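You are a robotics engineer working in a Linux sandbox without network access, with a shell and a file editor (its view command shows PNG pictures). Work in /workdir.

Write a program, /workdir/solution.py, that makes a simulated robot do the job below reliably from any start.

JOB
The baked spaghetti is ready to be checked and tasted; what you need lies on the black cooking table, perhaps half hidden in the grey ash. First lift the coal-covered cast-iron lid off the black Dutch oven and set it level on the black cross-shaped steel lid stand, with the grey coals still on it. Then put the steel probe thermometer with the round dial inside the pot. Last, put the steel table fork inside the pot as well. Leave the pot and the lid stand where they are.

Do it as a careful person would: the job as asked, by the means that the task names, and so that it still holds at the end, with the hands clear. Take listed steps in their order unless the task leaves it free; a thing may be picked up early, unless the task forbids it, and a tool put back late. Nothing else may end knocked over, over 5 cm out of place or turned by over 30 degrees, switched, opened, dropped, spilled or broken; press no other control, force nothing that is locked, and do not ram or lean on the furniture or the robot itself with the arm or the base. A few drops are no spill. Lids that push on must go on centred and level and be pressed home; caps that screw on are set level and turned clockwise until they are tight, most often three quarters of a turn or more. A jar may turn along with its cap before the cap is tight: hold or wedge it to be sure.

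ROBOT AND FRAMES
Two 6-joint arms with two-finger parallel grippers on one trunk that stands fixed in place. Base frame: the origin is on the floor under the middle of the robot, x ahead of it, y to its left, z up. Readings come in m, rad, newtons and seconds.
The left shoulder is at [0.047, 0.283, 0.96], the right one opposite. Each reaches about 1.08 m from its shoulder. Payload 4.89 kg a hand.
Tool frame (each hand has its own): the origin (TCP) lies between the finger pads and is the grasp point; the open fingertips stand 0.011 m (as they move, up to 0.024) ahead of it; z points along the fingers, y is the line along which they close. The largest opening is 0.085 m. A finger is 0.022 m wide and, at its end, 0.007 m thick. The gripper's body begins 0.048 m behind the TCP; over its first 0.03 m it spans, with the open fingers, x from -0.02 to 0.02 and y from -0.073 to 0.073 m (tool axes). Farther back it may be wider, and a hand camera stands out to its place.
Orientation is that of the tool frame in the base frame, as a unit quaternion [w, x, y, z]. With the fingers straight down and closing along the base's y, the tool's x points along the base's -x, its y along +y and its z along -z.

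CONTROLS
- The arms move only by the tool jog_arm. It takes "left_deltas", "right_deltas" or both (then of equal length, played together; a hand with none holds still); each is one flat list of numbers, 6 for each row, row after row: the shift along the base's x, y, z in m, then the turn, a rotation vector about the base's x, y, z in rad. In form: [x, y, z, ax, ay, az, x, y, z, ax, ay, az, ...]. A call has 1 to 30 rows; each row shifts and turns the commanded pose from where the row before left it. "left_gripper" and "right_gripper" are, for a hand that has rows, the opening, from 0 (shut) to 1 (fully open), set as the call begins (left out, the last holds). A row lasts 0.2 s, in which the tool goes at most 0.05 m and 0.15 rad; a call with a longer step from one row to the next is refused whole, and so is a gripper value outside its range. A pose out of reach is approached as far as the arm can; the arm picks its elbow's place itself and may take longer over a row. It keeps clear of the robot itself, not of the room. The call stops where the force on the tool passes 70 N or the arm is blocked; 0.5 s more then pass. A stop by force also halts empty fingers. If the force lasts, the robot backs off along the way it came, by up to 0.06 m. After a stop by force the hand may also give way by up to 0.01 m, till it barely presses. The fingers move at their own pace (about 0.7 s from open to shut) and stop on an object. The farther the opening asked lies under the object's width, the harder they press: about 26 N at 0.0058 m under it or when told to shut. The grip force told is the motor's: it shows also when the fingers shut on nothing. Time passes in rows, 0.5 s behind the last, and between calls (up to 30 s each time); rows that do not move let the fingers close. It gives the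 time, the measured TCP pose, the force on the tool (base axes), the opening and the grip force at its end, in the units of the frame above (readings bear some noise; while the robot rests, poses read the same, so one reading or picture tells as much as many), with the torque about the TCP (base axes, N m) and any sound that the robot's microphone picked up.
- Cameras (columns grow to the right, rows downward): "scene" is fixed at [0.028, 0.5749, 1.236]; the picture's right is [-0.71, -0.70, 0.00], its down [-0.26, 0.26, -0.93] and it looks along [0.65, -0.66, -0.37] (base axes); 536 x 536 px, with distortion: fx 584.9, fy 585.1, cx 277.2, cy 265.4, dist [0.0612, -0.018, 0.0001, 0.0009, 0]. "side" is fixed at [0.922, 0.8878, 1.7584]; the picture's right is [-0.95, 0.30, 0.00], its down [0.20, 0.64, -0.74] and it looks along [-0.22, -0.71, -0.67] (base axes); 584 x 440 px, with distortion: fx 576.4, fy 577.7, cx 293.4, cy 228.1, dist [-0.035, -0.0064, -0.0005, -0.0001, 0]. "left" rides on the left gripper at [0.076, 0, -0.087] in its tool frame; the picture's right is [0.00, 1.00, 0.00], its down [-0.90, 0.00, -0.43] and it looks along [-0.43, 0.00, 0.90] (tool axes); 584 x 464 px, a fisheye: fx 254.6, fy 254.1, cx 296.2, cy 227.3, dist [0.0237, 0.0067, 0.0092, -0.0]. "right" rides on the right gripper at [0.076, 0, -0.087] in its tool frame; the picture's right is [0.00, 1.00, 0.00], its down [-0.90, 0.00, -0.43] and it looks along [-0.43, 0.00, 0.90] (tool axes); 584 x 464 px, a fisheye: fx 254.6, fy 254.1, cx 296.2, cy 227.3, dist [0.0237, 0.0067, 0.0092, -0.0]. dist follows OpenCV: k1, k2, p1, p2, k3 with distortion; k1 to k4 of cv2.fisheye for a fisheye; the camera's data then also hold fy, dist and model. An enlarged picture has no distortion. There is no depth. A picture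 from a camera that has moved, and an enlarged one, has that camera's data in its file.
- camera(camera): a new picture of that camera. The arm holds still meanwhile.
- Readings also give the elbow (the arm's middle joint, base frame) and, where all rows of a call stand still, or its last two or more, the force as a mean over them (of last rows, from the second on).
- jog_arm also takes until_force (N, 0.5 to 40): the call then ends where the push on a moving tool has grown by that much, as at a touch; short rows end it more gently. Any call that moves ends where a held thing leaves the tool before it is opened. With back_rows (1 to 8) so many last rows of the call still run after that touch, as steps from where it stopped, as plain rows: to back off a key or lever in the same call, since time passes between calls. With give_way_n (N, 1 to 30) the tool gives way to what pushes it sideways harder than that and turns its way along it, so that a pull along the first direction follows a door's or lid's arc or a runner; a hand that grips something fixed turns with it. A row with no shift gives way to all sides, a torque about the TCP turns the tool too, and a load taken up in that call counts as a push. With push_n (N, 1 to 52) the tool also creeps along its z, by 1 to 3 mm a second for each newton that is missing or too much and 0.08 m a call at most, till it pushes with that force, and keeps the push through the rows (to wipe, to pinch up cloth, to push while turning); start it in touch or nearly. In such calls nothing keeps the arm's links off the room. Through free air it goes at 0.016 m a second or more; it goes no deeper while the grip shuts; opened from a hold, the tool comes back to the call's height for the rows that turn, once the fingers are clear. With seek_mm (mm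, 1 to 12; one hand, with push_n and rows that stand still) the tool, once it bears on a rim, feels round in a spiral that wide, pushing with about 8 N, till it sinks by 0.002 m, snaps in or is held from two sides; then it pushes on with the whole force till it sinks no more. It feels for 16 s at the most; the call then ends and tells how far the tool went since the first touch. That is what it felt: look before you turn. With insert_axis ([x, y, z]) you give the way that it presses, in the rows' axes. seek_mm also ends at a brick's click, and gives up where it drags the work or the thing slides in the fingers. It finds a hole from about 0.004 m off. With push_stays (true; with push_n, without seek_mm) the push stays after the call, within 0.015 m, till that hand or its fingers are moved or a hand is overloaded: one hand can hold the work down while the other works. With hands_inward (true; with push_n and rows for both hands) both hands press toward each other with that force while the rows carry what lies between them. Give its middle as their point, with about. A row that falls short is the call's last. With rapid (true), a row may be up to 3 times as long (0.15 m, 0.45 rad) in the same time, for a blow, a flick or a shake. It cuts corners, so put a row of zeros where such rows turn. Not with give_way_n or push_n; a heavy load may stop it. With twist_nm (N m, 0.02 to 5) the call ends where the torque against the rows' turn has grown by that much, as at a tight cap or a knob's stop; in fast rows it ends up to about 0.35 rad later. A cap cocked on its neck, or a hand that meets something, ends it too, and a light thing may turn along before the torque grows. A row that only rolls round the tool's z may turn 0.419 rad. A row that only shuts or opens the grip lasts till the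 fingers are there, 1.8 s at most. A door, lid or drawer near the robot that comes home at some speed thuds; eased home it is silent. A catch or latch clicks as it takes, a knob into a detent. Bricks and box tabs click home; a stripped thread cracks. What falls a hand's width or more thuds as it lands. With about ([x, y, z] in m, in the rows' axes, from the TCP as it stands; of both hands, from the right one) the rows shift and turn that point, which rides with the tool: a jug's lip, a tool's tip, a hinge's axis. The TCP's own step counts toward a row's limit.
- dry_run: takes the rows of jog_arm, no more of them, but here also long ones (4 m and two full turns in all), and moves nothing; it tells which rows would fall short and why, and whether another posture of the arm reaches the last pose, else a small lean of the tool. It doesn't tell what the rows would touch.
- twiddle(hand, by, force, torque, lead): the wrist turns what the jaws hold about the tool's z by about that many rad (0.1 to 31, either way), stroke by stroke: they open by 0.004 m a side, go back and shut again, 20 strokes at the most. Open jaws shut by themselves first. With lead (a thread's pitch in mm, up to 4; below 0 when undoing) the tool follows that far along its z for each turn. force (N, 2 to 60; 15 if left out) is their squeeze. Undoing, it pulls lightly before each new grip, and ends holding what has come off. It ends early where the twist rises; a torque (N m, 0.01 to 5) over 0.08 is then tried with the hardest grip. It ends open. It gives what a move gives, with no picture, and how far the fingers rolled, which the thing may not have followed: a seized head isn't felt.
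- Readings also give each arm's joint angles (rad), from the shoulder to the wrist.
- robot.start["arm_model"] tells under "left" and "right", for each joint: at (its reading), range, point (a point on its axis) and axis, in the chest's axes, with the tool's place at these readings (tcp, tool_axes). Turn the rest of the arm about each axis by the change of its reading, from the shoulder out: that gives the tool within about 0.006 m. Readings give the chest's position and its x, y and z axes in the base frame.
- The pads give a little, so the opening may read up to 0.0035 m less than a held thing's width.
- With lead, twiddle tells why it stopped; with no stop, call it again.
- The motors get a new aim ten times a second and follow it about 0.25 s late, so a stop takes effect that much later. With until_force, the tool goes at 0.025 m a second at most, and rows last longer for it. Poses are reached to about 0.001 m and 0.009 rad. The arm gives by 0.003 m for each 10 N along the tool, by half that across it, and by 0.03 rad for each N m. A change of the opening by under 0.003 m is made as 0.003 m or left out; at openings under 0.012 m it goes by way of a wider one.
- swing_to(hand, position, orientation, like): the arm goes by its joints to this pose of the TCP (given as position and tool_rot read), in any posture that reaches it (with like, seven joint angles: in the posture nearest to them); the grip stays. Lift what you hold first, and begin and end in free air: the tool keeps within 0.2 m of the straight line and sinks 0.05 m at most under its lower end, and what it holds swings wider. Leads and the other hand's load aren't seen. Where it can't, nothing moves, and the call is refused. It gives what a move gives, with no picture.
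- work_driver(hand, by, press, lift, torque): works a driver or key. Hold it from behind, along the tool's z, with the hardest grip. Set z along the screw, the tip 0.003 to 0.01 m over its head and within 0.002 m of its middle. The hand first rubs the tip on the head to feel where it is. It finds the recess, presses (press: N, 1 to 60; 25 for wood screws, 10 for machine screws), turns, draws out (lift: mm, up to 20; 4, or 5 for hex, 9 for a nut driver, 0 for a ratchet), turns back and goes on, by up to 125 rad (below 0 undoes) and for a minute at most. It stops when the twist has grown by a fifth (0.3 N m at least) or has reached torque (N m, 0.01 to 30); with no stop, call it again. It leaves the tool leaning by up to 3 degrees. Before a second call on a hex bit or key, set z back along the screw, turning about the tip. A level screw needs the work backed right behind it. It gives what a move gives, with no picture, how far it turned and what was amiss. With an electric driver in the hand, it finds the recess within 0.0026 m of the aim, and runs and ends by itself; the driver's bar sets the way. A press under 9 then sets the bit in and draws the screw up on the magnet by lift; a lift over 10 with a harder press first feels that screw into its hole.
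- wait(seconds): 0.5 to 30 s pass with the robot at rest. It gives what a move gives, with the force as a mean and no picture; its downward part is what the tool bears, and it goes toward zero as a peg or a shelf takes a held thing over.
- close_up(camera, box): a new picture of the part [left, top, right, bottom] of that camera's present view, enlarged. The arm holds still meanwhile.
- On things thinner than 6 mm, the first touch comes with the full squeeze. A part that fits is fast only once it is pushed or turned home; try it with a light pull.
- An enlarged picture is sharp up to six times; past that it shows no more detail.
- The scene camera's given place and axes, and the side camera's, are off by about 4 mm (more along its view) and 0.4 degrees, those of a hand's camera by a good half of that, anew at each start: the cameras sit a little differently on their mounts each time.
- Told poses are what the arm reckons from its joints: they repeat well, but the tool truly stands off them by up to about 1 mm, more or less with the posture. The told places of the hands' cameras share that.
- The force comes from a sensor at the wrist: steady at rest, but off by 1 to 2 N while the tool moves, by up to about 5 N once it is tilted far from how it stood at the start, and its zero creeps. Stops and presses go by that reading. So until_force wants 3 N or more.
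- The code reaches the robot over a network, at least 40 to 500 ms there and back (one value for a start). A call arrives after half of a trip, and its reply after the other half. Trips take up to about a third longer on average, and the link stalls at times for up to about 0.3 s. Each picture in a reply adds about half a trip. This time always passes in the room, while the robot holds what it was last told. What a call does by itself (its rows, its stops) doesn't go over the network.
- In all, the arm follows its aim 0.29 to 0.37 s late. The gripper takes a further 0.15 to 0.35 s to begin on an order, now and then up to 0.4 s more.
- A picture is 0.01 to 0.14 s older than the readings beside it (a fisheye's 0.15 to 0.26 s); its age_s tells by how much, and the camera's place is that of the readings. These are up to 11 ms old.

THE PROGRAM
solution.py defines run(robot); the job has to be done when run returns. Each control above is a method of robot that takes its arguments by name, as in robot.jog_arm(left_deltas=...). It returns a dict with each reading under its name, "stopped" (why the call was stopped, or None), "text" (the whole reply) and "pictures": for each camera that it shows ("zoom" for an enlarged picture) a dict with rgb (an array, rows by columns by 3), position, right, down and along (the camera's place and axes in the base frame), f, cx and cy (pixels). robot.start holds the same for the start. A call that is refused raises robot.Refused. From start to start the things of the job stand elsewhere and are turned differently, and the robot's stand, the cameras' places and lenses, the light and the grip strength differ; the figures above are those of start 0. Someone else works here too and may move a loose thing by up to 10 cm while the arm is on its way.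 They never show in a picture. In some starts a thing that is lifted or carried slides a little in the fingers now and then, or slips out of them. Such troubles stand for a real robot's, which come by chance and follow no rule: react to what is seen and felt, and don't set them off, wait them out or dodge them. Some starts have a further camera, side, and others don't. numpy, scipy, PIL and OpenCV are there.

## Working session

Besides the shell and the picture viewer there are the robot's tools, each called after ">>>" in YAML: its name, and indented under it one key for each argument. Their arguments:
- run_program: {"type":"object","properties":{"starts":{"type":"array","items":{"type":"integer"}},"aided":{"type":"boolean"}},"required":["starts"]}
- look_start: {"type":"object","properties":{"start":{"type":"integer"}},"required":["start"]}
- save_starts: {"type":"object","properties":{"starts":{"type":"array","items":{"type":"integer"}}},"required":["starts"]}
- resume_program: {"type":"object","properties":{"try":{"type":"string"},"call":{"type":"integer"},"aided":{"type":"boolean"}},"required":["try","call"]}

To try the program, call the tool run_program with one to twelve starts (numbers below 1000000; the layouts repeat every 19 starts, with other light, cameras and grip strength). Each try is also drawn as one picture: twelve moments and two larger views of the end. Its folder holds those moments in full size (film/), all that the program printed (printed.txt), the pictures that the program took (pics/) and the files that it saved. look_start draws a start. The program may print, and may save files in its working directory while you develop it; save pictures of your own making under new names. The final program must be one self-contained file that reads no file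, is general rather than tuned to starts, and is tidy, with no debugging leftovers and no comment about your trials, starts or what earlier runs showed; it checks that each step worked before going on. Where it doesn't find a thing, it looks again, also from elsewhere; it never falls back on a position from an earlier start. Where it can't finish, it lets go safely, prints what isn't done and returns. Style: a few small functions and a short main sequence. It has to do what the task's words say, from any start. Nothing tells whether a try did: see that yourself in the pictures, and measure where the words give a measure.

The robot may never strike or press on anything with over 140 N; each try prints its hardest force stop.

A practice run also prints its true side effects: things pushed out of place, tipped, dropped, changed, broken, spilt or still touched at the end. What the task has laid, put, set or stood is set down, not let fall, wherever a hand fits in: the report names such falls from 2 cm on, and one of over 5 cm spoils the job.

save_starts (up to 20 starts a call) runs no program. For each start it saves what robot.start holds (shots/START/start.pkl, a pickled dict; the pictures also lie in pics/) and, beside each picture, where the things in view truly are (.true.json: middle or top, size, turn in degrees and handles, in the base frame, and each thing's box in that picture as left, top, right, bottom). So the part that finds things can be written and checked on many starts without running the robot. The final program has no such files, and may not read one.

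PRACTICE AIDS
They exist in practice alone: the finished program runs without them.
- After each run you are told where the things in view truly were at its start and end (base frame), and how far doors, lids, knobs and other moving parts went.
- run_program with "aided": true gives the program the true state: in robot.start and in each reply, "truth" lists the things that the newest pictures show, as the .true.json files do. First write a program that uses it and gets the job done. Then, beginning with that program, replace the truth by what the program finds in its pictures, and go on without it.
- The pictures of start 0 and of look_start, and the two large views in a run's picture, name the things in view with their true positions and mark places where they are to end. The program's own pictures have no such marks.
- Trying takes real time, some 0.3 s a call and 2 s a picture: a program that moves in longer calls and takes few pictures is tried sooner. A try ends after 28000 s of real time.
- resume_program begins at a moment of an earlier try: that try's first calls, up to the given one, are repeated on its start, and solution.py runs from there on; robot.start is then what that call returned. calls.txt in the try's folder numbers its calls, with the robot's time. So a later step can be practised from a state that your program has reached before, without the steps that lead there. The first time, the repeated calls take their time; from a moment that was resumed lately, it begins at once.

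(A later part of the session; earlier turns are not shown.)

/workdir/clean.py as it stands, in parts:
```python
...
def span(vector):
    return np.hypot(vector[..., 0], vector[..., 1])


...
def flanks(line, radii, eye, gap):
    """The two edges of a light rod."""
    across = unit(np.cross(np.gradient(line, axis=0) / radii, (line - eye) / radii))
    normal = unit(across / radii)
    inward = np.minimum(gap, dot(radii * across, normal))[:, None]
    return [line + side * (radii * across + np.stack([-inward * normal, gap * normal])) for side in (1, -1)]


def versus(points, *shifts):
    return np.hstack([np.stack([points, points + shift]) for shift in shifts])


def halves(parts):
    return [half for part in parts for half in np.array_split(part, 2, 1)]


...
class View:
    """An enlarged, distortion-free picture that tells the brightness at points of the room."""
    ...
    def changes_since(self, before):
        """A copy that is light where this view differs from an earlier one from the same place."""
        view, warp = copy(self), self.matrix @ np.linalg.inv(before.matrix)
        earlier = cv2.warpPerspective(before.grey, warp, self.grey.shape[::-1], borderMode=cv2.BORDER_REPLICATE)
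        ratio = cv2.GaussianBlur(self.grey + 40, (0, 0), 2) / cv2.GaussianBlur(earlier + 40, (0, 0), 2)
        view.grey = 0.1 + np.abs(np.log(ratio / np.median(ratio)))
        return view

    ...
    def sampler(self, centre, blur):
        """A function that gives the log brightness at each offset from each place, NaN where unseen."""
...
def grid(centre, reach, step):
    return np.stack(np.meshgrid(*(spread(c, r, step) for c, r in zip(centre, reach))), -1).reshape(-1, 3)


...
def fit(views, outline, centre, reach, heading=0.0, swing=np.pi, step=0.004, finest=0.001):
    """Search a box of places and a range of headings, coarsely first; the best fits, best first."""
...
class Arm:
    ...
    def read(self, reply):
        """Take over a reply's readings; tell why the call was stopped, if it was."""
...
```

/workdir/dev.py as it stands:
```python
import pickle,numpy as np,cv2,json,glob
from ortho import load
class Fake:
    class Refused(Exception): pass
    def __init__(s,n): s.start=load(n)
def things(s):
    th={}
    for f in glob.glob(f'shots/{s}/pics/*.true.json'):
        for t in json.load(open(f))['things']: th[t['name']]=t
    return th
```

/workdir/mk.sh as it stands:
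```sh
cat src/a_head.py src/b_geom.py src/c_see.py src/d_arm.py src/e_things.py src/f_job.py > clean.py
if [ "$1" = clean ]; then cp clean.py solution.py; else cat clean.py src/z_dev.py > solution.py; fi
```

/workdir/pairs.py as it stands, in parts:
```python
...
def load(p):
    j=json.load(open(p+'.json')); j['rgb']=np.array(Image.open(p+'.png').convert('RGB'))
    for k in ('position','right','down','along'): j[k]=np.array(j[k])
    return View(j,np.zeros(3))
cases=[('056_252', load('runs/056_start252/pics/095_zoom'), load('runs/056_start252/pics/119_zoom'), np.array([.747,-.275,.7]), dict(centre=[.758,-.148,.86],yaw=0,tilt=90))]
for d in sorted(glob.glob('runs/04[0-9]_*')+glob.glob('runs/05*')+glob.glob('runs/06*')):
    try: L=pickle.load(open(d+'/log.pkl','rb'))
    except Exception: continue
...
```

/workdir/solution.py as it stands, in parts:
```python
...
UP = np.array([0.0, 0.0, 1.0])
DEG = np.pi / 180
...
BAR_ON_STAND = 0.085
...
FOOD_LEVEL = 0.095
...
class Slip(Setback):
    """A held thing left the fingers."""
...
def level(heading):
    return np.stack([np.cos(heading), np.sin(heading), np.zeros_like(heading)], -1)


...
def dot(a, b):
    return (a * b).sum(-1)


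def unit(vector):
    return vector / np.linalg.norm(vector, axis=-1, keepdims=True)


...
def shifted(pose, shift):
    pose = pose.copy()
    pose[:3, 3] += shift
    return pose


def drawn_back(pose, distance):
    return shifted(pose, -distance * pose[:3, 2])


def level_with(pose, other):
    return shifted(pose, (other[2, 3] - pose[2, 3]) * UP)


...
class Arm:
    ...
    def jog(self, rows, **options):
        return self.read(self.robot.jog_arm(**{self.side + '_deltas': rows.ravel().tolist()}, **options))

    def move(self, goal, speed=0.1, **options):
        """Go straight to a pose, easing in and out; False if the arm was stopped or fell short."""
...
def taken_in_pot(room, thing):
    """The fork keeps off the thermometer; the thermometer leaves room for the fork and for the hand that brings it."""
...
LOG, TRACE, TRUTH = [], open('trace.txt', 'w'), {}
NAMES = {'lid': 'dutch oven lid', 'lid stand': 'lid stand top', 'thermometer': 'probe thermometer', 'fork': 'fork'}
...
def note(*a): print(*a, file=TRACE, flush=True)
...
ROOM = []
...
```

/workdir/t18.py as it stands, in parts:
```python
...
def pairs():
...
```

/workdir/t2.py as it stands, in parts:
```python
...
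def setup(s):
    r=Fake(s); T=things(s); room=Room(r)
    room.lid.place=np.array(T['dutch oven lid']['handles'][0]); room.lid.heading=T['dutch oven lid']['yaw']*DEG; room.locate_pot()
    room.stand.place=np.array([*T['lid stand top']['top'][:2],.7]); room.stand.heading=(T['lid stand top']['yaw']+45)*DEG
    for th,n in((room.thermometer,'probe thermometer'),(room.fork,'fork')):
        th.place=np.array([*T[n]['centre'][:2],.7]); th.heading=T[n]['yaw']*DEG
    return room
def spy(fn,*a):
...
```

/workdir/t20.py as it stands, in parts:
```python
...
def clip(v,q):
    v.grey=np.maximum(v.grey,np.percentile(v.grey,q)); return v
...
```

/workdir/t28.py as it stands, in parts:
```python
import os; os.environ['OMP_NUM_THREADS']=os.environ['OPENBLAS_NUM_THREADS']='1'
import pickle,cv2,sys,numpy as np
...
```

```bash
cd /workdir && cat > t10.py <<'E'
from t2 import *
def one(s):
    room=setup(s); room.lid.place=room.stand.place+[-.012,0,BAR_ON_STAND]; o='%d '%s; t=time.time()
    for off in ([.12,0],[-.12,0],[0,.12],[0,-.12]):
        th=room.thermometer; th.upright=True; th.place=room.pot+[*off,FOOD_LEVEL]; th.heading=0.
        c,b=spy(plan_thing,room,th,taken_in_pot(room,th))
        if c is None: o+='| NONE '; continue
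        p,r=c; o+='| %.3f %s %s %d '%(b,p.arm.side[0],(r.place-room.pot)[:2].round(2),round(r.heading/DEG))
    return o+'%.0fs'%(time.time()-t)
if __name__=='__main__':
    import multiprocessing as mp
    with mp.Pool(4) as P:
        for o in P.map(one,range(19)): print(o)
E
python3 t10.py; python3 t2.py | cut -c1-60 | head -3
cat > src/z_stand.py <<'E'


# ---- dev only: let the thermometer go over the food, stem up or as it is, to exercise the recovery
_carry, COUNT = carry, []
def carry(arm, thing, pose, **options):
    COUNT.append(thing.name)
    if COUNT != ['thermometer'] * 5: return _carry(arm, thing, pose, **options)
    g = np.random.default_rng(int(arm.lens['rgb'].sum())); pot = ROOM[0].pot
    spot = pot + g.uniform(0.0, 0.1) * level(g.uniform(0, 7)) + 0.2 * UP
    z = pose[:3, 2]; away = np.sign(dot(pose[:3, 1], -z * [1, 1, 0])) * pose[:3, 1]
    axis = unit(np.cross(away, UP))
    goal = pose.copy(); goal[:3, :3] = Rotation.from_rotvec(RAISE * DEG * axis).as_matrix() @ pose[:3, :3]
    goal[:3, 3] = spot - 0.032 * goal[:3, 2]
    _carry(arm, thing, level_with(goal, arm.aim), speed=0.07); _carry(arm, thing, shifted(goal, -0.03 * UP), speed=0.05, until_force=5)
    arm.jog(np.zeros((4, 6)), **{arm.side + '_gripper': 0.6}); arm.move(drawn_back(arm.aim, 0.1)); arm.jog(np.zeros((4, 6)), **{arm.side + '_gripper': 0.0})
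    r = arm.robot.camera(camera=arm.side); t = TRUTH[NAMES[thing.name]]
    note('## LIES', thing.name, t['centre'], t['yaw'], t.get('tilt'), 'from pot', np.subtract(t['centre'], pot)[:2])
    arm.trail = []
    raise Slip('the test dropped the ' + thing.name)
E
sh mk.sh && (echo "RAISE = 60"; cat src/z_stand.py) >> solution.py
```

```text
0 | 0.024 r [ 0.   -0.06] 75 | 0.024 l [ 0.   -0.06] 75 | 0.024 l [ 0.   -0.06] 75 | 0.024 r [ 0.   -0.06] 75 6s
1 | 0.003 r [ 0.   -0.06] 30 | 0.003 r [ 0.   -0.06] 30 | 0.003 r [ 0.   -0.06] 30 | 0.003 r [ 0.   -0.06] 30 6s
2 | 0.007 r [ 0.   -0.06] 150 | 0.007 r [ 0.   -0.06] 150 | 0.007 r [ 0.   -0.06] 150 | 0.007 r [ 0.   -0.06] 150 14s
3 | 0.016 r [ 0.   -0.06] 45 | 0.016 r [ 0.   -0.06] 45 | 0.016 r [ 0.   -0.06] 45 | 0.016 r [ 0.   -0.06] 45 5s
4 | 0.020 r [0.03 0.05] 150 | 0.020 r [0.03 0.05] 150 | 0.020 r [0.03 0.05] 150 | 0.020 r [0.03 0.05] 150 20s
5 | 0.020 r [ 0.   -0.06] 150 | 0.020 r [ 0.   -0.06] 150 | 0.020 r [ 0.   -0.06] 150 | 0.020 r [ 0.   -0.06] 150 8s
6 | 0.020 r [0.03 0.05] 150 | 0.020 r [0.03 0.05] 150 | 0.020 r [0.03 0.05] 150 | 0.020 r [0.03 0.05] 150 20s
7 | 0.016 r [ 0.   -0.06] 45 | 0.016 r [ 0.   -0.06] 45 | 0.016 r [ 0.   -0.06] 45 | 0.016 r [ 0.   -0.06] 45 11s
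8 | 0.024 r [ 0.   -0.06] 75 | 0.024 r [ 0.   -0.06] 75 | 0.024 r [ 0.   -0.06] 75 | 0.024 r [ 0.   -0.06] 75 5s
9 | 0.029 r [ 0.03 -0.05] 105 | 0.026 r [ 0.   -0.06] 90 | 0.026 r [ 0.   -0.06] 90 | 0.026 r [ 0.   -0.06] 90 6s
10 | NONE | 0.031 l [ 0.03 -0.05] 120 | 0.033 r [ 0.05 -0.03] 150 | 0.033 r [ 0.05 -0.03] 150 7s
11 | 0.016 r [ 0.   -0.06] 45 | 0.016 r [ 0.   -0.06] 45 | 0.016 r [ 0.   -0.06] 45 | 0.016 r [ 0.   -0.06] 45 6s
12 | 0.015 r [0.03 0.05] -60 | 0.015 r [0.03 0.05] -60 | 0.015 r [0.03 0.05] -60 | 0.015 r [0.03 0.05] -60 18s
13 | 0.003 r [ 0.   -0.06] 30 | 0.003 r [ 0.   -0.06] 30 | 0.003 r [ 0.   -0.06] 30 | 0.003 r [ 0.   -0.06] 30 3s
14 | 0.024 r [ 0.   -0.06] 75 | 0.024 r [ 0.   -0.06] 75 | 0.024 r [ 0.   -0.06] 75 | 0.024 r [ 0.   -0.06] 75 7s
15 | 0.003 r [ 0.   -0.06] 30 | 0.003 r [ 0.   -0.06] 30 | 0.003 r [ 0.   -0.06] 30 | 0.003 r [ 0.   -0.06] 30 5s
16 | 0.021 r [ 0.   -0.06] 60 | 0.021 r [ 0.   -0.06] 60 | 0.021 r [ 0.   -0.06] 60 | 0.021 r [ 0.   -0.06] 60 5s
17 | -0.002 r [-0.03 -0.05] 0 | -0.002 r [-0.03 -0.05] 0 | -0.002 r [-0.03 -0.05] 0 | -0.002 r [-0.03 -0.05] 0 5s
18 | 0.003 r [ 0.   -0.06] 30 | 0.003 r [ 0.   -0.06] 30 | 0.003 r [ 0.   -0.06] 30 | 0.003 r [ 0.   -0.06] 30 7s
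0 lid 0.008 r [-90.  90.  60. 115.] | th 0.029 m0.008 0.054 
1 lid 0.027 l [ 90. -90.  66.   0.] | th 0.000 m0.013 0.054 
2 lid 0.011 r [-90.  90.  60. -60.] | th 0.000 m0.013 0.040 
```

>>> run_program:
  starts: [260,261,262,263,264,265]
  aided: true

```text
start 260: the program ran to its end; ended at 464 s after 172 calls; force stops 0; side effects: thermometer was dropped, not set down; probe thermometer was let fall 10 cm into its place; picture: runs/057_start260/film.png
truly, at the start (base frame, m): dutch oven lid middle [0.658, -0.312, 0.863], turned -88.0 degrees; lid stand top top [0.72, 0.21, 0.737], turned -135.0 degrees; probe thermometer middle [0.52, -0.021, 0.714], turned -90.0 degrees; dutch oven middle [0.657, -0.311, 0.777], turned -88.0 degrees; fork middle [0.56, 0.255, 0.71], turned 0.0 degrees; ashed coal middle [0.59, -0.197, 0.862], turned 3.0 degrees; ashed coal middle [0.557, -0.238, 0.856], turned -108.0 degrees; ashed coal middle [0.532, -0.29, 0.858], turned 62.0 degrees; ashed coal middle [0.599, -0.284, 0.86], turned 158.0 degrees; ashed coal middle [0.567, -0.33, 0.859], turned -47.0 degrees; ashed coal middle [0.64, -0.185, 0.857], turned -60.0 degrees; ashed coal middle [0.649, -0.235, 0.86], turned 107.0 degrees; ashed coal middle [0.618, -0.35, 0.858], turned -1.0 degrees; ashed coal middle [0.557, -0.385, 0.86], turned -13.0 degrees; ashed coal middle [0.699, -0.19, 0.86], turned 17.0 degrees; ashed coal middle [0.692, -0.266, 0.858], turned -142.0 degrees
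truly, at the end (base frame, m): dutch oven lid middle [0.706, 0.213, 0.761], turned -148.0 degrees; lid stand top top [0.72, 0.21, 0.737], turned -135.0 degrees; probe thermometer middle [0.656, -0.358, 0.804], turned -161.0 degrees; dutch oven middle [0.657, -0.311, 0.777], turned -88.0 degrees; fork middle [0.674, -0.282, 0.806], turned 0.0 degrees
truly, parts that move: thermometer needle turns from -83 (shut) to 186 (open) degrees: -0.6 at the start, -0.6 to 26.8 on the way, 24.8 at the end; wire bail turns from 0 (shut) to 90 (open) degrees: -0 at the start, -0 to -0 on the way, -0 at the end
Done: lid on its stand
The thermometer slipped out of the fingers and fell about 12 cm into the pot.
Done: thermometer in the pot
Done: fork in the pot

start 261: the program ran to its end; ended at 410 s after 156 calls; force stops 0; side effects: none; picture: runs/057_start261/film.png
truly, at the start (base frame, m): dutch oven lid middle [0.778, -0.246, 0.863], turned 90.0 degrees; lid stand top top [0.77, 0.16, 0.737], turned -135.0 degrees; probe thermometer middle [0.57, -0.071, 0.714], turned -90.0 degrees; dutch oven middle [0.78, -0.247, 0.777], turned 90.0 degrees; fork middle [0.61, 0.205, 0.71], turned 0.0 degrees; ashed coal middle [0.648, -0.269, 0.857], turned -107.0 degrees; ashed coal middle [0.685, -0.335, 0.857], turned 161.0 degrees; ashed coal middle [0.693, -0.279, 0.861], turned -77.0 degrees; ashed coal middle [0.656, -0.217, 0.857], turned 152.0 degrees; ashed coal middle [0.734, -0.367, 0.86], turned -165.0 degrees; ashed coal middle [0.743, -0.292, 0.858], turned 36.0 degrees; wire bail middle [0.685, -0.245, 0.835], turned to -0.0 degrees (shut 0.0, open 90.0); ashed coal middle [0.725, -0.202, 0.861], turned -55.0 degrees; ashed coal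 middle [0.687, -0.159, 0.86], turned -93.0 degrees; ashed coal middle [0.786, -0.323, 0.86], turned -75.0 degrees; ashed coal middle [0.793, -0.374, 0.857], turned 118.0 degrees
truly, at the end (base frame, m): dutch oven lid middle [0.755, 0.162, 0.761], turned -160.0 degrees; lid stand top top [0.77, 0.16, 0.737], turned -135.0 degrees; probe thermometer middle [0.775, -0.304, 0.8], turned -174.0 degrees; dutch oven middle [0.78, -0.247, 0.777], turned 90.0 degrees; fork middle [0.784, -0.218, 0.804], turned 4.0 degrees
truly, parts that move: wire bail turns from 0 (shut) to 90 (open) degrees: -0 at the start, -0 to -0 on the way, -0 at the end; thermometer needle turns from -83 (shut) to 186 (open) degrees: -0.6 at the start, -0.6 to -0.6 on the way, -0.6 at the end
Done: lid on its stand
The thermometer slipped out of the fingers and fell about 13 cm into the pot.
Done: thermometer in the pot
Done: fork in the pot

start 262: the program ran to its end; ended at 392 s after 155 calls; force stops 0; side effects: none; picture: runs/057_start262/film.png
truly, at the start (base frame, m): dutch oven lid middle [0.663, -0.401, 0.863], turned -167.0 degrees; lid stand top top [0.72, 0.11, 0.737], turned -135.0 degrees; probe thermometer middle [0.52, -0.121, 0.714], turned -90.0 degrees; dutch oven middle [0.663, -0.399, 0.777], turned -167.0 degrees; fork middle [0.56, 0.155, 0.71], turned 0.0 degrees; ashed coal middle [0.537, -0.358, 0.858], turned 168.0 degrees; ashed coal middle [0.535, -0.413, 0.856], turned -48.0 degrees; ashed coal middle [0.552, -0.466, 0.862], turned 89.0 degrees; ashed coal middle [0.593, -0.413, 0.861], turned -64.0 degrees; ashed coal middle [0.572, -0.315, 0.86], turned -92.0 degrees; ashed coal middle [0.617, -0.368, 0.858], turned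 -80.0 degrees; ashed coal middle [0.631, -0.463, 0.861], turned 47.0 degrees; ashed coal middle [0.597, -0.509, 0.86], turned 10.0 degrees; ashed coal middle [0.627, -0.315, 0.859], turned -126.0 degrees; ashed coal middle [0.679, -0.337, 0.86], turned 79.0 degrees; ashed coal middle [0.66, -0.273, 0.858], turned -17.0 degrees
truly, at the end (base frame, m): dutch oven lid middle [0.706, 0.116, 0.761], turned -152.0 degrees; lid stand top top [0.72, 0.11, 0.737], turned -135.0 degrees; probe thermometer middle [0.662, -0.459, 0.825], turned 32.0 degrees; dutch oven middle [0.663, -0.399, 0.777], turned -167.0 degrees; fork middle [0.682, -0.371, 0.806], turned 0.0 degrees
truly, parts that move: thermometer needle turns from -83 (shut) to 186 (open) degrees: -0.6 at the start, -0.6 to -0.6 on the way, -0.6 at the end; wire bail turns from 0 (shut) to 90 (open) degrees: -0 at the start, -0 to -0 on the way, -0 at the end
Done: lid on its stand
The thermometer slipped out of the fingers and fell about 18 cm into the pot.
Done: thermometer in the pot
Done: fork in the pot

start 263: the program ran to its end; ended at 533 s after 211 calls; force stops 0; side effects: thermometer was dropped, not set down; probe thermometer was let fall 12 cm into its place; picture: runs/057_start263/film.png
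truly, at the start (base frame, m): dutch oven lid middle [0.793, -0.401, 0.863], turned 175.0 degrees; lid stand top top [0.82, 0.11, 0.737], turned -135.0 degrees; probe thermometer middle [0.62, -0.121, 0.714], turned -90.0 degrees; dutch oven middle [0.794, -0.399, 0.777], turned 175.0 degrees; fork middle [0.66, 0.155, 0.71], turned 0.0 degrees; ashed coal middle [0.668, -0.374, 0.856], turned -66.0 degrees; ashed coal middle [0.668, -0.429, 0.862], turned 72.0 degrees; ashed coal middle [0.687, -0.322, 0.858], turned 150.0 degrees; ashed coal middle [0.723, -0.391, 0.861], turned -81.0 degrees; ashed coal middle [0.698, -0.483, 0.86], turned -8.0 degrees; ashed coal middle [0.733, -0.291, 0.86], turned -110.0 degrees; ashed coal middle [0.744, -0.45, 0.861], turned 30.0 degrees; ashed coal middle [0.76, -0.355, 0.858], turned -97.0 degrees; ashed coal middle [0.785, -0.308, 0.859], turned -144.0 degrees; ashed coal middle [0.752, -0.52, 0.857], turned -123.0 degrees; ashed coal middle [0.828, -0.345, 0.86], turned 61.0 degrees
truly, at the end (base frame, m): dutch oven lid middle [0.806, 0.115, 0.761], turned -160.0 degrees; lid stand top top [0.82, 0.11, 0.737], turned -135.0 degrees; probe thermometer middle [0.751, -0.498, 0.799], turned -178.0 degrees; dutch oven middle [0.794, -0.399, 0.777], turned 175.0 degrees; fork middle [0.809, -0.371, 0.806], turned 0.0 degrees
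truly, parts that move: thermometer needle turns from -83 (shut) to 186 (open) degrees: -0.6 at the start, -0.6 to -0.6 on the way, -0.6 at the end; wire bail turns from 0 (shut) to 90 (open) degrees: -0 at the start, -0 to -0 on the way, -0 at the end
Done: lid on its stand
The thermometer slipped out of the fingers and fell about 13 cm into the pot.
The thermometer lies in the pot, but it was not set down by hand.
Done: thermometer in the pot
Done: fork in the pot

start 264: the program ran to its end; ended at 639 s after 229 calls; force stops 0; side effects: thermometer was dropped, not set down; probe thermometer was let fall 11 cm into its place; picture: runs/057_start264/film.png
truly, at the start (base frame, m): dutch oven lid middle [0.685, -0.325, 0.863], turned 175.0 degrees; lid stand top top [0.72, 0.21, 0.737], turned -135.0 degrees; probe thermometer middle [0.52, -0.021, 0.714], turned -90.0 degrees; dutch oven middle [0.686, -0.323, 0.777], turned 175.0 degrees; fork middle [0.56, 0.255, 0.71], turned 0.0 degrees; ashed coal middle [0.58, -0.245, 0.858], turned 149.0 degrees; ashed coal middle [0.56, -0.296, 0.856], turned -67.0 degrees; ashed coal middle [0.56, -0.352, 0.862], turned 71.0 degrees; ashed coal middle [0.626, -0.215, 0.86], turned -110.0 degrees; ashed coal middle [0.615, -0.314, 0.861], turned -82.0 degrees; ashed coal middle [0.652, -0.279, 0.858], turned -98.0 degrees; ashed coal middle [0.678, -0.231, 0.859], turned -145.0 degrees; ashed coal middle [0.589, -0.406, 0.86], turned -8.0 degrees; ashed coal middle [0.636, -0.373, 0.861], turned 29.0 degrees; ashed coal middle [0.721, -0.269, 0.86], turned 60.0 degrees; ashed coal middle [0.723, -0.202, 0.858], turned -36.0 degrees
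truly, at the end (base frame, m): dutch oven lid middle [0.705, 0.206, 0.761], turned 174.0 degrees; lid stand top top [0.72, 0.21, 0.737], turned -135.0 degrees; probe thermometer middle [0.601, -0.296, 0.807], turned -160.0 degrees; dutch oven middle [0.686, -0.323, 0.777], turned 175.0 degrees; fork middle [0.725, -0.324, 0.805], turned 60.0 degrees
truly, parts that move: wire bail turns from 0 (shut) to 90 (open) degrees: -0 at the start, -0 to -0 on the way, -0 at the end; thermometer needle turns from -83 (shut) to 186 (open) degrees: -0.6 at the start, -0.6 to 27 on the way, 24 at the end
Done: lid on its stand
The thermometer slipped out of the fingers and fell about 14 cm into the pot.
The thermometer lies in the pot, but it was not set down by hand.
Done: thermometer in the pot
Done: fork in the pot

start 265: the program ran to its end; ended at 399 s after 157 calls; force stops 0; side effects: none; picture: runs/057_start265/film.png
truly, at the start (base frame, m): dutch oven lid middle [0.725, -0.325, 0.863], turned 179.0 degrees; lid stand top top [0.77, 0.21, 0.737], turned -135.0 degrees; probe thermometer middle [0.57, -0.021, 0.714], turned -90.0 degrees; dutch oven middle [0.726, -0.323, 0.777], turned 179.0 degrees; fork middle [0.61, 0.255, 0.71], turned 0.0 degrees; ashed coal middle [0.613, -0.254, 0.858], turned 154.0 degrees; ashed coal middle [0.598, -0.307, 0.856], turned -62.0 degrees; ashed coal middle [0.657, -0.22, 0.86], turned -106.0 degrees; ashed coal middle [0.603, -0.362, 0.862], turned 76.0 degrees; ashed coal middle [0.654, -0.32, 0.861], turned -77.0 degrees; ashed coal middle [0.689, -0.282, 0.858], turned -93.0 degrees; ashed coal middle [0.711, -0.232, 0.859], turned -140.0 degrees; ashed coal middle [0.68, -0.378, 0.861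], turned 34.0 degrees; ashed coal middle [0.637, -0.414, 0.86], turned -3.0 degrees; ashed coal middle [0.753, -0.199, 0.858], turned -31.0 degrees; ashed coal middle [0.756, -0.266, 0.86], turned 65.0 degrees
truly, at the end (base frame, m): dutch oven lid middle [0.756, 0.215, 0.761], turned -156.0 degrees; lid stand top top [0.77, 0.21, 0.737], turned -135.0 degrees; probe thermometer middle [0.736, -0.377, 0.807], turned 30.0 degrees; dutch oven middle [0.726, -0.323, 0.777], turned 179.0 degrees; fork middle [0.748, -0.294, 0.806], turned -2.0 degrees
truly, parts that move: thermometer needle turns from -83 (shut) to 186 (open) degrees: -0.6 at the start, -0.6 to 26.3 on the way, 26.3 at the end; wire bail turns from 0 (shut) to 90 (open) degrees: -0 at the start, -0 to -0 on the way, -0 at the end
Done: lid on its stand
The thermometer slipped out of the fingers and fell about 11 cm into the pot.
Done: thermometer in the pot
Done: fork in the pot
```

```bash
cd /workdir && for s in 260 261 262 263 264 265; do echo == $s; awk '/LIES/{p=1} /near fork|again fork/{p=0} p' runs/057_start$s/trace.txt | grep -E "^##|fit 2 (tail|mast)|MOVED" | grep -v "plan fork\|fell in" | cut -c1-130 | head -14; done
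```

```text
== 260
## LIES thermometer [0.647, -0.316, 0.811] -161.0 12 from pot [-0.012 -0.003]
   fit 2 mast 0.31 [ 0.681 -0.301  0.795] 0
## fell thermometer [ 0.704 -0.26   0.788] 76 ERR [56.8 55.8 88. ] -123.4
## plan thermometer right [  0. -90.] [0. 0.] [ 0.03  -0.052  0.095] 31
   fit 2 mast 0.37 [ 0.693 -0.355  0.795] 0
## fell thermometer [ 0.662 -0.36   0.788] -174 ERR [ 7.6  1.3 88. ] -0.2
## plan thermometer right [  0. -90.] [0. 0.] [ 0.    -0.06   0.095] -174
== 261
## LIES thermometer [0.72, -0.216, 0.803] -173.0 56 from pot [-0.057  0.029]
   fit 2 mast 0.28 [ 0.753 -0.213  0.795] 0
## fell thermometer [ 0.716 -0.216  0.788] -172 ERR [-4.2  0.1 88. ] 1.1
## plan thermometer right [  0. -90.] [0. 0.] [ 0.    -0.06   0.095] -172
== 262
## LIES thermometer [0.59, -0.481, 0.859] -136.0 83 from pot [-0.073 -0.08 ]
   fit 2 mast 0.73 [ 0.589 -0.489  0.795] 0
## fell thermometer [ 0.589 -0.489  0.795] 0 ERR [-1.3 -7.5 95. ] 136.0
## plan thermometer right [0. 0.] [0. 0.] [ 0.    -0.06   0.095] 30
== 263
## LIES thermometer [0.746, -0.489, 0.798] -180.0 61 from pot [-0.046 -0.088]
   fit 2 mast 0.43 [ 0.784 -0.481  0.795] 0
## fell thermometer [ 0.815 -0.531  0.788] -83 ERR [ 68.5 -41.8  88. ] 97.5
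## plan thermometer right [  0. -90.] [0. 0.] [ 0.042 -0.074  0.095] -143
   fit 2 mast 0.38 [ 0.79  -0.483  0.795] 0
## fell thermometer [ 0.812 -0.541  0.788] -73 ERR [ 61.3 -44.2  88. ] 105.7
## plan thermometer right [  0. -90.] [0. 0.] [ 0.    -0.06   0.095] -163
   fit 2 mast 0.46 [ 0.8   -0.537  0.795] 0
## fell thermometer [ 0.812 -0.541  0.788] -73 ERR [ 61.3 -44.2  88. ] 105.7
## plan thermometer right [  0. -90.] [0. 0.] [ 0.    -0.06   0.095] -163
   fit 2 mast 0.39 [ 0.79  -0.483  0.795] 0
## fell thermometer [ 0.812 -0.541  0.788] -73 ERR [ 61.3 -44.2  88. ] 105.7
## plan thermometer right [  0. -90.] [0. 0.] [ 0.    -0.06   0.095] -163
   fit 2 mast 0.41 [ 0.79  -0.483  0.795] 0
== 264
## LIES thermometer [0.602, -0.294, 0.807] -160.0 15 from pot [-0.083  0.031]
   fit 2 mast 0.52 [ 0.645 -0.281  0.795] 0
## fell thermometer [ 0.657 -0.241  0.788] 76 ERR [55.3 53.3 88. ] -124.4
## plan thermometer right [  0. -90.] [0. 0.] [ 0.    -0.06   0.095] 16
   fit 2 mast 0.55 [ 0.645 -0.281  0.795] 0
## fell thermometer [ 0.657 -0.241  0.788] 76 ERR [56.3 54.3 88. ] -124.4
## plan thermometer right [  0. -90.] [0. 0.] [ 0.    -0.06   0.095] 16
   fit 2 mast 0.57 [ 0.643 -0.281  0.795] 0
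## fell thermometer [ 0.657 -0.243  0.788] 73 ERR [56.2 51.8 88. ] -126.7
## plan thermometer right [  0. -90.] [0. 0.] [ 0.    -0.06   0.095] 13
   fit 2 mast 0.50 [ 0.643 -0.283  0.795] 0
## fell thermometer [ 0.655 -0.244  0.788] 78 ERR [54.3 51.8 88. ] -122.1
## plan thermometer right [  0. -90.] [0. 0.] [ 0.    -0.06   0.095] 18
   fit 2 mast 0.57 [ 0.643 -0.283  0.795] 0
== 265
## LIES thermometer [0.725, -0.348, 0.867] -153.0 92 from pot [ 0.001 -0.022]
   fit 2 mast 0.57 [ 0.724 -0.35   0.795] 0
## fell thermometer [ 0.724 -0.35   0.795] 0 ERR [-0.9 -2.1 95. ] 153.0
## plan thermometer right [0. 0.] [0. 0.] [ 0.    -0.06   0.095] 30
```

```bash
cd /workdir && cat > pairs2.py <<'E'
import json, glob, pickle, sys
from clean import *
np.set_printoptions(precision=3, suppress=True, linewidth=200)
cases=[]
for d in sorted(glob.glob('runs/05[7-9]_*')+glob.glob('runs/06*')):
    try: L=pickle.load(open(d+'/log.pkl','rb'))
    except Exception: continue
    vs=[]
    for tag,c,truth in L:
        pot=[t for t in truth if t['name']=='dutch oven']; th=[t for t in truth if t['name']=='probe thermometer']
        if not pot or not th: continue
        pot=np.array([*pot[0]['centre'][:2],.7]); c=dict(c); c['rgb']=cv2.imdecode(c['rgb'],1); v=View(c,c['shift'])
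        s=v.matrix@(pot+.095*UP-v.eye); s=s[:2]/s[2]
        if abs(v.eye[2]-1.125)<.01 and np.abs(s/np.array(v.grey.shape[::-1])-.5).max()<.15: vs.append((v,th[0]))
    last=None
    for i in range(2,len(vs)-1,2):
        t=vs[i+1][1]
        if t['centre'][2]>.78 and (last is None or np.abs(np.subtract(t['centre'],last)).max()>.004): cases.append((d[5:].replace('start','')+'.%d'%(i//2),[vs[0][0],vs[1][0]],[vs[i][0],vs[i+1][0]],pot,t))
        last=t['centre']
def top(v,pot,z=.814,n=220):
    g=np.linspace(.18,-.18,n); P=np.stack([*np.meshgrid(g,g,indexing='ij'),np.zeros((n,n))],-1).reshape(-1,3)+[*pot[:2],z]
    s=(P-v.eye)@v.matrix.T; s=np.float32(s[:,:2]/s[:,2:]).reshape(n,n,2)
    return cv2.remap(cv2.GaussianBlur(v.grey,(0,0),1),s[...,0],s[...,1],cv2.INTER_LINEAR)
if __name__=='__main__':
    cs=cases[int(sys.argv[1]):int(sys.argv[2])]; print(len(cases))
    W=np.zeros((220*((len(cs)+2)//3),1320),np.uint8)
    for i,(n,b,a,pot,t) in enumerate(cs):
        im=np.uint8(np.clip(np.hstack([top(x.changes_since(y),pot) for x,y in zip(a,b)])*400,0,255)); cv2.putText(im,'%s %d'%(n,t['yaw']),(4,14),0,.5,255)
        W[i//3*220:i//3*220+220,i%3*440:i%3*440+440]=im
    cv2.imwrite('ch.png',W)
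E
python3 pairs2.py 0 15
```

```text
11
```

View /workdir/ch.png

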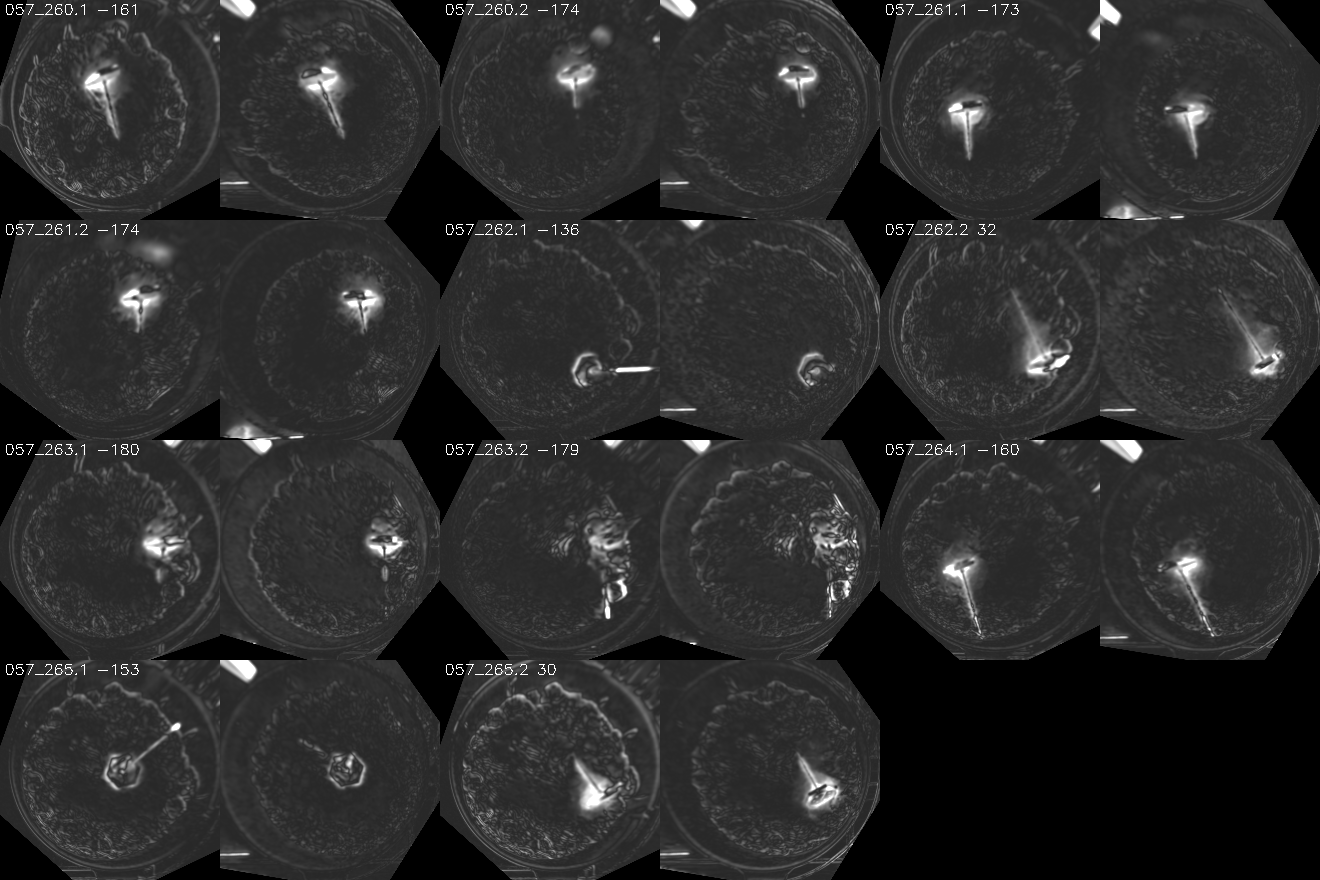

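```bash
cd /workdir && cat > t11.py <<'E'
import os; os.environ['OMP_NUM_THREADS']=os.environ['OPENBLAS_NUM_THREADS']='1'
import pairs, pairs2
from clean import *
import multiprocessing as mp, sys
C=[(n,[b],[a],p,t) for n,b,a,p,t in pairs.cases[::2] if not n.startswith('057')]+pairs2.cases
def lying(eye, gap):
    stem = np.linspace([-0.04, 0, 0.02], [0.01, 0, 0.01], 8)
    dial = np.linspace([-0.058, -0.018, 0.022], [-0.058, 0.018, 0.022], 7)
    sides = [versus(stem, [0, side * 0.015, 0]) for side in (1, -1)]
    ends = [versus(half, [0, side * 0.04, 0], [0.025, side * 0.015, 0]) for half, side in ((dial[:3], -1), (dial[4:], 1))]
    return [versus(dial, [-0.025, 0, 0]), *sides, *ends, versus(stem, [-0.09, 0, 0])]
def upright(eye, gap):
    sides = flanks(np.linspace(0.03 * UP, 0.115 * UP, 12), 0.0016, eye, 0.007)
    return [np.hstack(sides), *halves(sides)]
def one(i):
    n,b,a,pot,t=C[i]; views=[x.changes_since(y) for x,y in zip(a,b)]; food=pot+FOOD_LEVEL*UP
    l=fit(views,lying,food,[.13,.13,0],step=.006,finest=.003)[0]
    u=fit(views,upright,food,[.13,.13,0],swing=0,step=.003,finest=.003)[0]
    e=(l.place-t['centre'])[:2]@np.array([level(l.heading)[:2],level(l.heading+np.pi/2)[:2]]).T*1000
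    return '%s z%.2f lie %.2f err %s %4.0f | up %.2f err %s'%(n,t['centre'][2],l.score,e.round(),(l.heading/DEG-t['yaw']+180)%360-180,u.score,((u.place-t['centre'])[:2]*1000).round())
if __name__=='__main__':
    with mp.Pool(4) as P:
        for o in P.map(one,range(len(C))): print(o)
E
python3 t11.py
```

```text
056_252 z0.86 lie 0.63 err [47. -1.]  179 | up 0.77 err [-8. -4.]
048_112 z0.81 lie 0.79 err [13. -4.]    1 | up 0.85 err [-127.   92.]
048_121 z0.80 lie 0.75 err [83. 33.]  136 | up 0.43 err [ 5. 14.]
048_121 z0.80 lie 0.73 err [83. 33.]  136 | up 0.47 err [20. 74.]
048_210 z0.81 lie 0.88 err [ 2. -5.]   -0 | up 0.72 err [-123.   43.]
048_211 z0.80 lie 0.76 err [ 65. -23.] -129 | up 0.81 err [-36.   8.]
048_211 z0.80 lie 0.76 err [ 72. -17.] -139 | up 0.83 err [-36.   9.]
048_212 z0.80 lie 0.76 err [78. 29.]  136 | up 0.63 err [-11.   6.]
048_97 z0.81 lie 0.81 err [-11.   3.]   -2 | up 0.82 err [-34.   9.]
048_97 z0.81 lie 0.79 err [-11.   3.]   -2 | up 0.80 err [-34.   9.]
049_213 z0.80 lie 0.88 err [68. 54.]   93 | up 0.48 err [-196.  -27.]
049_214 z0.81 lie 0.82 err [-3.  4.]   -0 | up 0.68 err [-10.  -5.]
049_214 z0.81 lie 0.80 err [-6. -1.]    3 | up 0.71 err [-10.  -5.]
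049_215 z0.81 lie 0.82 err [ 0. -3.]    5 | up 0.52 err [-161.  -68.]
049_215 z0.81 lie 0.81 err [0. 1.]   25 | up 0.74 err [-167.  -53.]
049_216 z0.80 lie 0.81 err [75. 37.]  132 | up 0.57 err [-112.  124.]
049_216 z0.80 lie 0.83 err [89. 34.]  136 | up 0.49 err [-121.  -14.]
049_217 z0.81 lie 0.91 err [-0. -4.]   -2 | up 0.61 err [-64. 175.]
049_220 z0.80 lie 0.81 err [10.  3.]  -12 | up 0.60 err [ -26. -165.]
049_220 z0.80 lie 0.84 err [98. 43.]  156 | up 0.78 err [ -31. -159.]
054_221 z0.80 lie 0.87 err [31. 60.]   86 | up 0.56 err [-154. -132.]
054_222 z0.80 lie 0.75 err [93. 36.]  161 | up 0.55 err [ 4. 12.]
054_223 z0.80 lie 0.89 err [-4. -2.]    2 | up 0.83 err [-16.  -5.]
054_224 z0.80 lie 0.84 err [93. 18.]  146 | up 0.42 err [ 2. 16.]
054_225 z0.80 lie 0.78 err [ 35. -59.]  -89 | up 0.90 err [-129.   54.]
054_226 z0.81 lie 0.87 err [-7. -4.]    2 | up 0.85 err [-106.  -16.]
057_260.1 z0.81 lie 0.81 err [ 4. -3.]   -1 | up 0.71 err [-104.  128.]
057_260.2 z0.80 lie 0.74 err [79. 30.]  136 | up 0.70 err [-111.  173.]
057_261.1 z0.80 lie 0.90 err [3. 1.]   -6 | up 0.40 err [-33.  80.]
057_261.2 z0.80 lie 0.81 err [50. 45.]  109 | up 0.45 err [-91. -54.]
057_262.1 z0.86 lie 0.77 err [29.  7.]   47 | up 0.70 err [-2. -2.]
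057_262.2 z0.82 lie 0.71 err [-14.  -4.]   -8 | up 0.59 err [-125.  159.]
057_263.1 z0.80 lie 0.77 err [43. 54.]   94 | up 0.51 err [-3. -6.]
057_263.2 z0.80 lie 0.80 err [41. 52.]   93 | up 0.51 err [-35. -28.]
057_264.1 z0.81 lie 0.87 err [-2.  3.]   -2 | up 0.48 err [42. 13.]
057_265.1 z0.87 lie 0.66 err [39. 12.]   84 | up 0.57 err [  7. -11.]
057_265.2 z0.81 lie 0.87 err [-2.  5.]    1 | up 0.49 err [-136.  135.]
```

```bash
cd /workdir && cat > t11.py <<'E'
import os; os.environ['OMP_NUM_THREADS']=os.environ['OPENBLAS_NUM_THREADS']='1'
import pairs, pairs2
from clean import *
import multiprocessing as mp, sys
C=[(n,[b],[a],p,t) for n,b,a,p,t in pairs.cases if not n.startswith('05') or n<'057']+pairs2.cases
def mk(r0,r1,side,back):
    def tail(eye, gap):
        stem = np.linspace([r0, 0, -0.004], [r1, 0, -0.01], 10)
        sides = [versus(stem, [0, s * side, 0]) for s in (1, -1)]
        extra = [np.stack([stem, stem * [-1, 1, 1]])] if back else []
        return [np.hstack(sides), *halves(sides), *extra]
    return tail
def one(job):
    i,(blur,r0,r1,side,back,step,reach)=job
    n,b,a,pot,t=C[i]; views=[x.changes_since(y) for x,y in zip(a,b)]
    middle, spots = pot + (FOOD_LEVEL + 0.019) * UP, grid(np.zeros(3), [0.14, 0.14, 0], 0.002); spots = spots[span(spots) < 0.14]
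    blot=middle+spots[sum(v.sampler(middle,blur)(middle[None],spots)[:,0] for v in views).argmax()]
    l=fit(views,mk(r0,r1,side,back),blot,[reach,reach,0],step=step,finest=step)[0]
    u=fit(views,mast_outline,blot-.019*UP,[.02,.02,0],swing=0,step=.002,finest=.002)[0]
    h=level(t['yaw']*DEG); e=(l.place-t['centre'])[:2]@np.array([h[:2],level(t['yaw']*DEG+np.pi/2)[:2]]).T*1000
    return n,t['centre'][2],l.score,*e,(l.heading/DEG-t['yaw']+180)%360-180,u.score,len(views),span(u.place-t['centre'])*1000
if __name__=='__main__':
    with mp.Pool(4) as P:
        for par in eval(sys.argv[1]):
            R=P.map(one,[(i,par) for i in range(len(C))]); L=[r for r in R if r[1]<.84]
            bad=[r for r in L if abs(r[5])>20]; g=np.array([r[2:6] for r in L if abs(r[5])<=20])
            print(par,'bad',len(bad),[(r[0],round(float(r[2]),2)) for r in bad][:6],'good mean',g.mean(0).round(2),'sd',g.std(0).round(2))
            if len(sys.argv)>2:
                for r in R:
                    if r[7]==2: print('  %s z%.2f tail %.2f err %.0f %.0f %.0f mast %.2f n%d d%.0f'%r)
E
python3 t11.py "[(.01,.02,.05,.008,0,.002,.004),(.01,.025,.055,.01,1,.002,.004),(.01,.025,.055,.012,1,.004,.004),(.014,.025,.055,.012,1,.004,.004),(.01,.028,.06,.012,1,.004,.008),(.01,.02,.05,.012,1,.003,.006),(.007,.022,.045,.01,1,.003,.006)]"
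```

```text
(0.01, 0.02, 0.05, 0.008, 0, 0.002, 0.004) bad 25 [('048_112', 0.55), ('048_112', 0.81), ('048_112', 0.59), ('048_121', 0.45), ('048_211', 0.75), ('048_211', 0.77)] good mean [  0.78 -51.62  -3.87   3.15] sd [0.1  5.35 5.35 5.95]
(0.01, 0.025, 0.055, 0.01, 1, 0.002, 0.004) bad 22 [('048_112', 0.61), ('048_112', 0.8), ('048_112', 0.67), ('048_121', 0.58), ('048_121', 0.54), ('048_121', 0.54)] good mean [  0.8  -53.61  -4.56   4.15] sd [0.11 4.19 6.06 7.36]
(0.01, 0.025, 0.055, 0.012, 1, 0.004, 0.004) bad 28 [('048_112', 0.67), ('048_112', 0.71), ('048_112', 0.67), ('048_121', 0.69), ('048_121', 0.64), ('048_121', 0.65)] good mean [  0.82 -53.99  -3.12   2.56] sd [0.11 4.14 4.75 6.81]
(0.014, 0.025, 0.055, 0.012, 1, 0.004, 0.004) bad 21 [('048_112', 0.73), ('048_112', 0.68), ('048_112', 0.69), ('048_121', 0.68), ('048_121', 0.63), ('048_121', 0.62)] good mean [  0.83 -54.5   -2.91   2.11] sd [0.09 4.94 4.47 5.54]
(0.01, 0.028, 0.06, 0.012, 1, 0.004, 0.008) bad 16 [('048_112', 0.71), ('048_112', 0.77), ('048_112', 0.68), ('048_121', 0.72), ('048_121', 0.68), ('048_121', 0.65)] good mean [  0.82 -57.33  -4.91   4.58] sd [0.09 4.41 5.46 7.15]
(0.01, 0.02, 0.05, 0.012, 1, 0.003, 0.006) bad 26 [('048_112', 0.69), ('048_112', 0.85), ('048_112', 0.73), ('048_121', 0.69), ('048_121', 0.66), ('048_121', 0.66)] good mean [  0.84 -54.64  -2.33   0.81] sd [0.07 4.7  3.75 4.66]
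(0.007, 0.022, 0.045, 0.01, 1, 0.003, 0.006) bad 39 [('048_112', 0.67), ('048_112', 0.85), ('048_112', 0.68), ('048_121', 0.67), ('048_121', 0.67), ('048_121', 0.66)] good mean [  0.81 -55.3   -3.65   3.43] sd [0.08 5.14 6.   7.85]
```

```bash
cd /workdir && python3 - <<'E'
s=open('t11.py').read()
s=s.replace("    blot=middle+spots[sum(v.sampler(middle,blur)(middle[None],spots)[:,0] for v in views).argmax()]\n",
"""    ch=np.vstack([spots[v.sampler(middle,.002)(middle[None],spots)[:,0]>np.log(blur[0])] for v in views])
    c=np.median(ch,0)
    for _ in range(blur[2]): c=ch[span(ch-c)<blur[1]].mean(0)
    blot=middle+c
""")
open('t11.py','w').write(s)
E
python3 t11.py "[(b,*p) for b in ((.24,.03,0),(.24,.03,3),(.35,.035,3)) for p in ((.02,.05,.008,0,.002,.004),(.025,.055,.012,1,.003,.003),(.03,.06,.012,1,.003,.003),(.025,.05,.016,1,.004,.004))]" | cut -c1-290
```

```text
((0.24, 0.03, 0), 0.02, 0.05, 0.008, 0, 0.002, 0.004) bad 12 [('048_121', 0.49), ('048_121', 0.7), ('048_210', 0.81), ('049_213', 0.6), ('054_224', 0.71), ('054_225', 0.68)] good mean [  0.8  -48.16  -0.84  -0.74] sd [0.08 5.58 4.15 4.13]
((0.24, 0.03, 0), 0.025, 0.055, 0.012, 1, 0.003, 0.003) bad 11 [('048_121', 0.71), ('048_121', 0.58), ('048_121', 0.65), ('049_213', 0.82), ('049_216', 0.62), ('054_224', 0.73)] good mean [  0.84 -51.31   0.14  -1.42] sd [0.07 4.93 4.07 4.5 ]
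((0.24, 0.03, 0), 0.03, 0.06, 0.012, 1, 0.003, 0.003) bad 12 [('048_121', 0.73), ('048_121', 0.68), ('048_121', 0.66), ('048_212', 0.69), ('048_212', 0.75), ('048_212', 0.76)] good mean [  0.82 -51.18  -0.49  -0.5 ] sd [0.12 4.44 4.79 5.21]
((0.24, 0.03, 0), 0.025, 0.05, 0.016, 1, 0.004, 0.004) bad 18 [('048_112', 0.87), ('048_112', 0.91), ('048_121', 0.79), ('048_121', 0.72), ('048_121', 0.69), ('049_213', 0.92)] good mean [  0.89 -52.57  -0.28  -0.98] sd [0.03 3.97 4.94 5.93]
((0.24, 0.03, 3), 0.02, 0.05, 0.008, 0, 0.002, 0.004) bad 9 [('048_121', 0.54), ('048_121', 0.63), ('054_224', 0.7), ('057_260.1', 0.51), ('057_261.2', 0.65), ('057_262.2', 0.65)] good mean [  0.8  -48.59  -2.02   0.37] sd [ 0.08 10.    5.4   4.62]
((0.24, 0.03, 3), 0.025, 0.055, 0.012, 1, 0.003, 0.003) bad 13 [('048_112', 0.59), ('048_112', 0.6), ('048_112', 0.68), ('048_121', 0.71), ('048_121', 0.64), ('048_121', 0.58)] good mean [  0.86 -53.52  -1.07   0.23] sd [0.07 4.34 4.61 4.39]
((0.24, 0.03, 3), 0.03, 0.06, 0.012, 1, 0.003, 0.003) bad 14 [('048_112', 0.68), ('048_112', 0.77), ('048_121', 0.76), ('048_121', 0.7), ('048_121', 0.64), ('048_212', 0.74)] good mean [  0.84 -52.61  -1.04   0.21] sd [0.13 4.61 4.88 4.62]
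((0.24, 0.03, 3), 0.025, 0.05, 0.016, 1, 0.004, 0.004) bad 18 [('048_112', 0.89), ('048_112', 0.9), ('048_112', 0.86), ('048_121', 0.77), ('048_121', 0.73), ('048_121', 0.73)] good mean [  0.9  -53.73  -0.06  -1.05] sd [0.03 3.5  5.36 5.68]
((0.35, 0.035, 3), 0.02, 0.05, 0.008, 0, 0.002, 0.004) bad 9 [('048_112', 0.67), ('048_121', 0.47), ('049_213', 0.59), ('049_215', 0.68), ('054_224', 0.67), ('057_261.2', 0.59)] good mean [  0.76 -52.65  -1.34   1.03] sd [0.1  4.11 5.14 4.5 ]
((0.35, 0.035, 3), 0.025, 0.055, 0.012, 1, 0.003, 0.003) bad 11 [('048_112', 0.67), ('048_112', 0.55), ('048_112', 0.76), ('048_121', 0.62), ('048_121', 0.56), ('048_121', 0.58)] good mean [  0.85 -55.15  -1.56   0.92] sd [0.09 3.9  4.67 4.77]
((0.35, 0.035, 3), 0.03, 0.06, 0.012, 1, 0.003, 0.003) bad 10 [('048_112', 0.64), ('048_112', 0.74), ('048_121', 0.73), ('048_121', 0.68), ('048_121', 0.61), ('048_212', 0.78)] good mean [  0.83 -55.88  -1.84   1.13] sd [0.13 3.32 4.83 4.84]
((0.35, 0.035, 3), 0.025, 0.05, 0.016, 1, 0.004, 0.004) bad 15 [('048_112', 0.78), ('048_112', 0.71), ('048_112', 0.83), ('048_121', 0.77), ('048_121', 0.72), ('048_121', 0.74)] good mean [  0.9  -55.41  -0.94   0.14] sd [0.04 3.65 4.87 5.96]
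```

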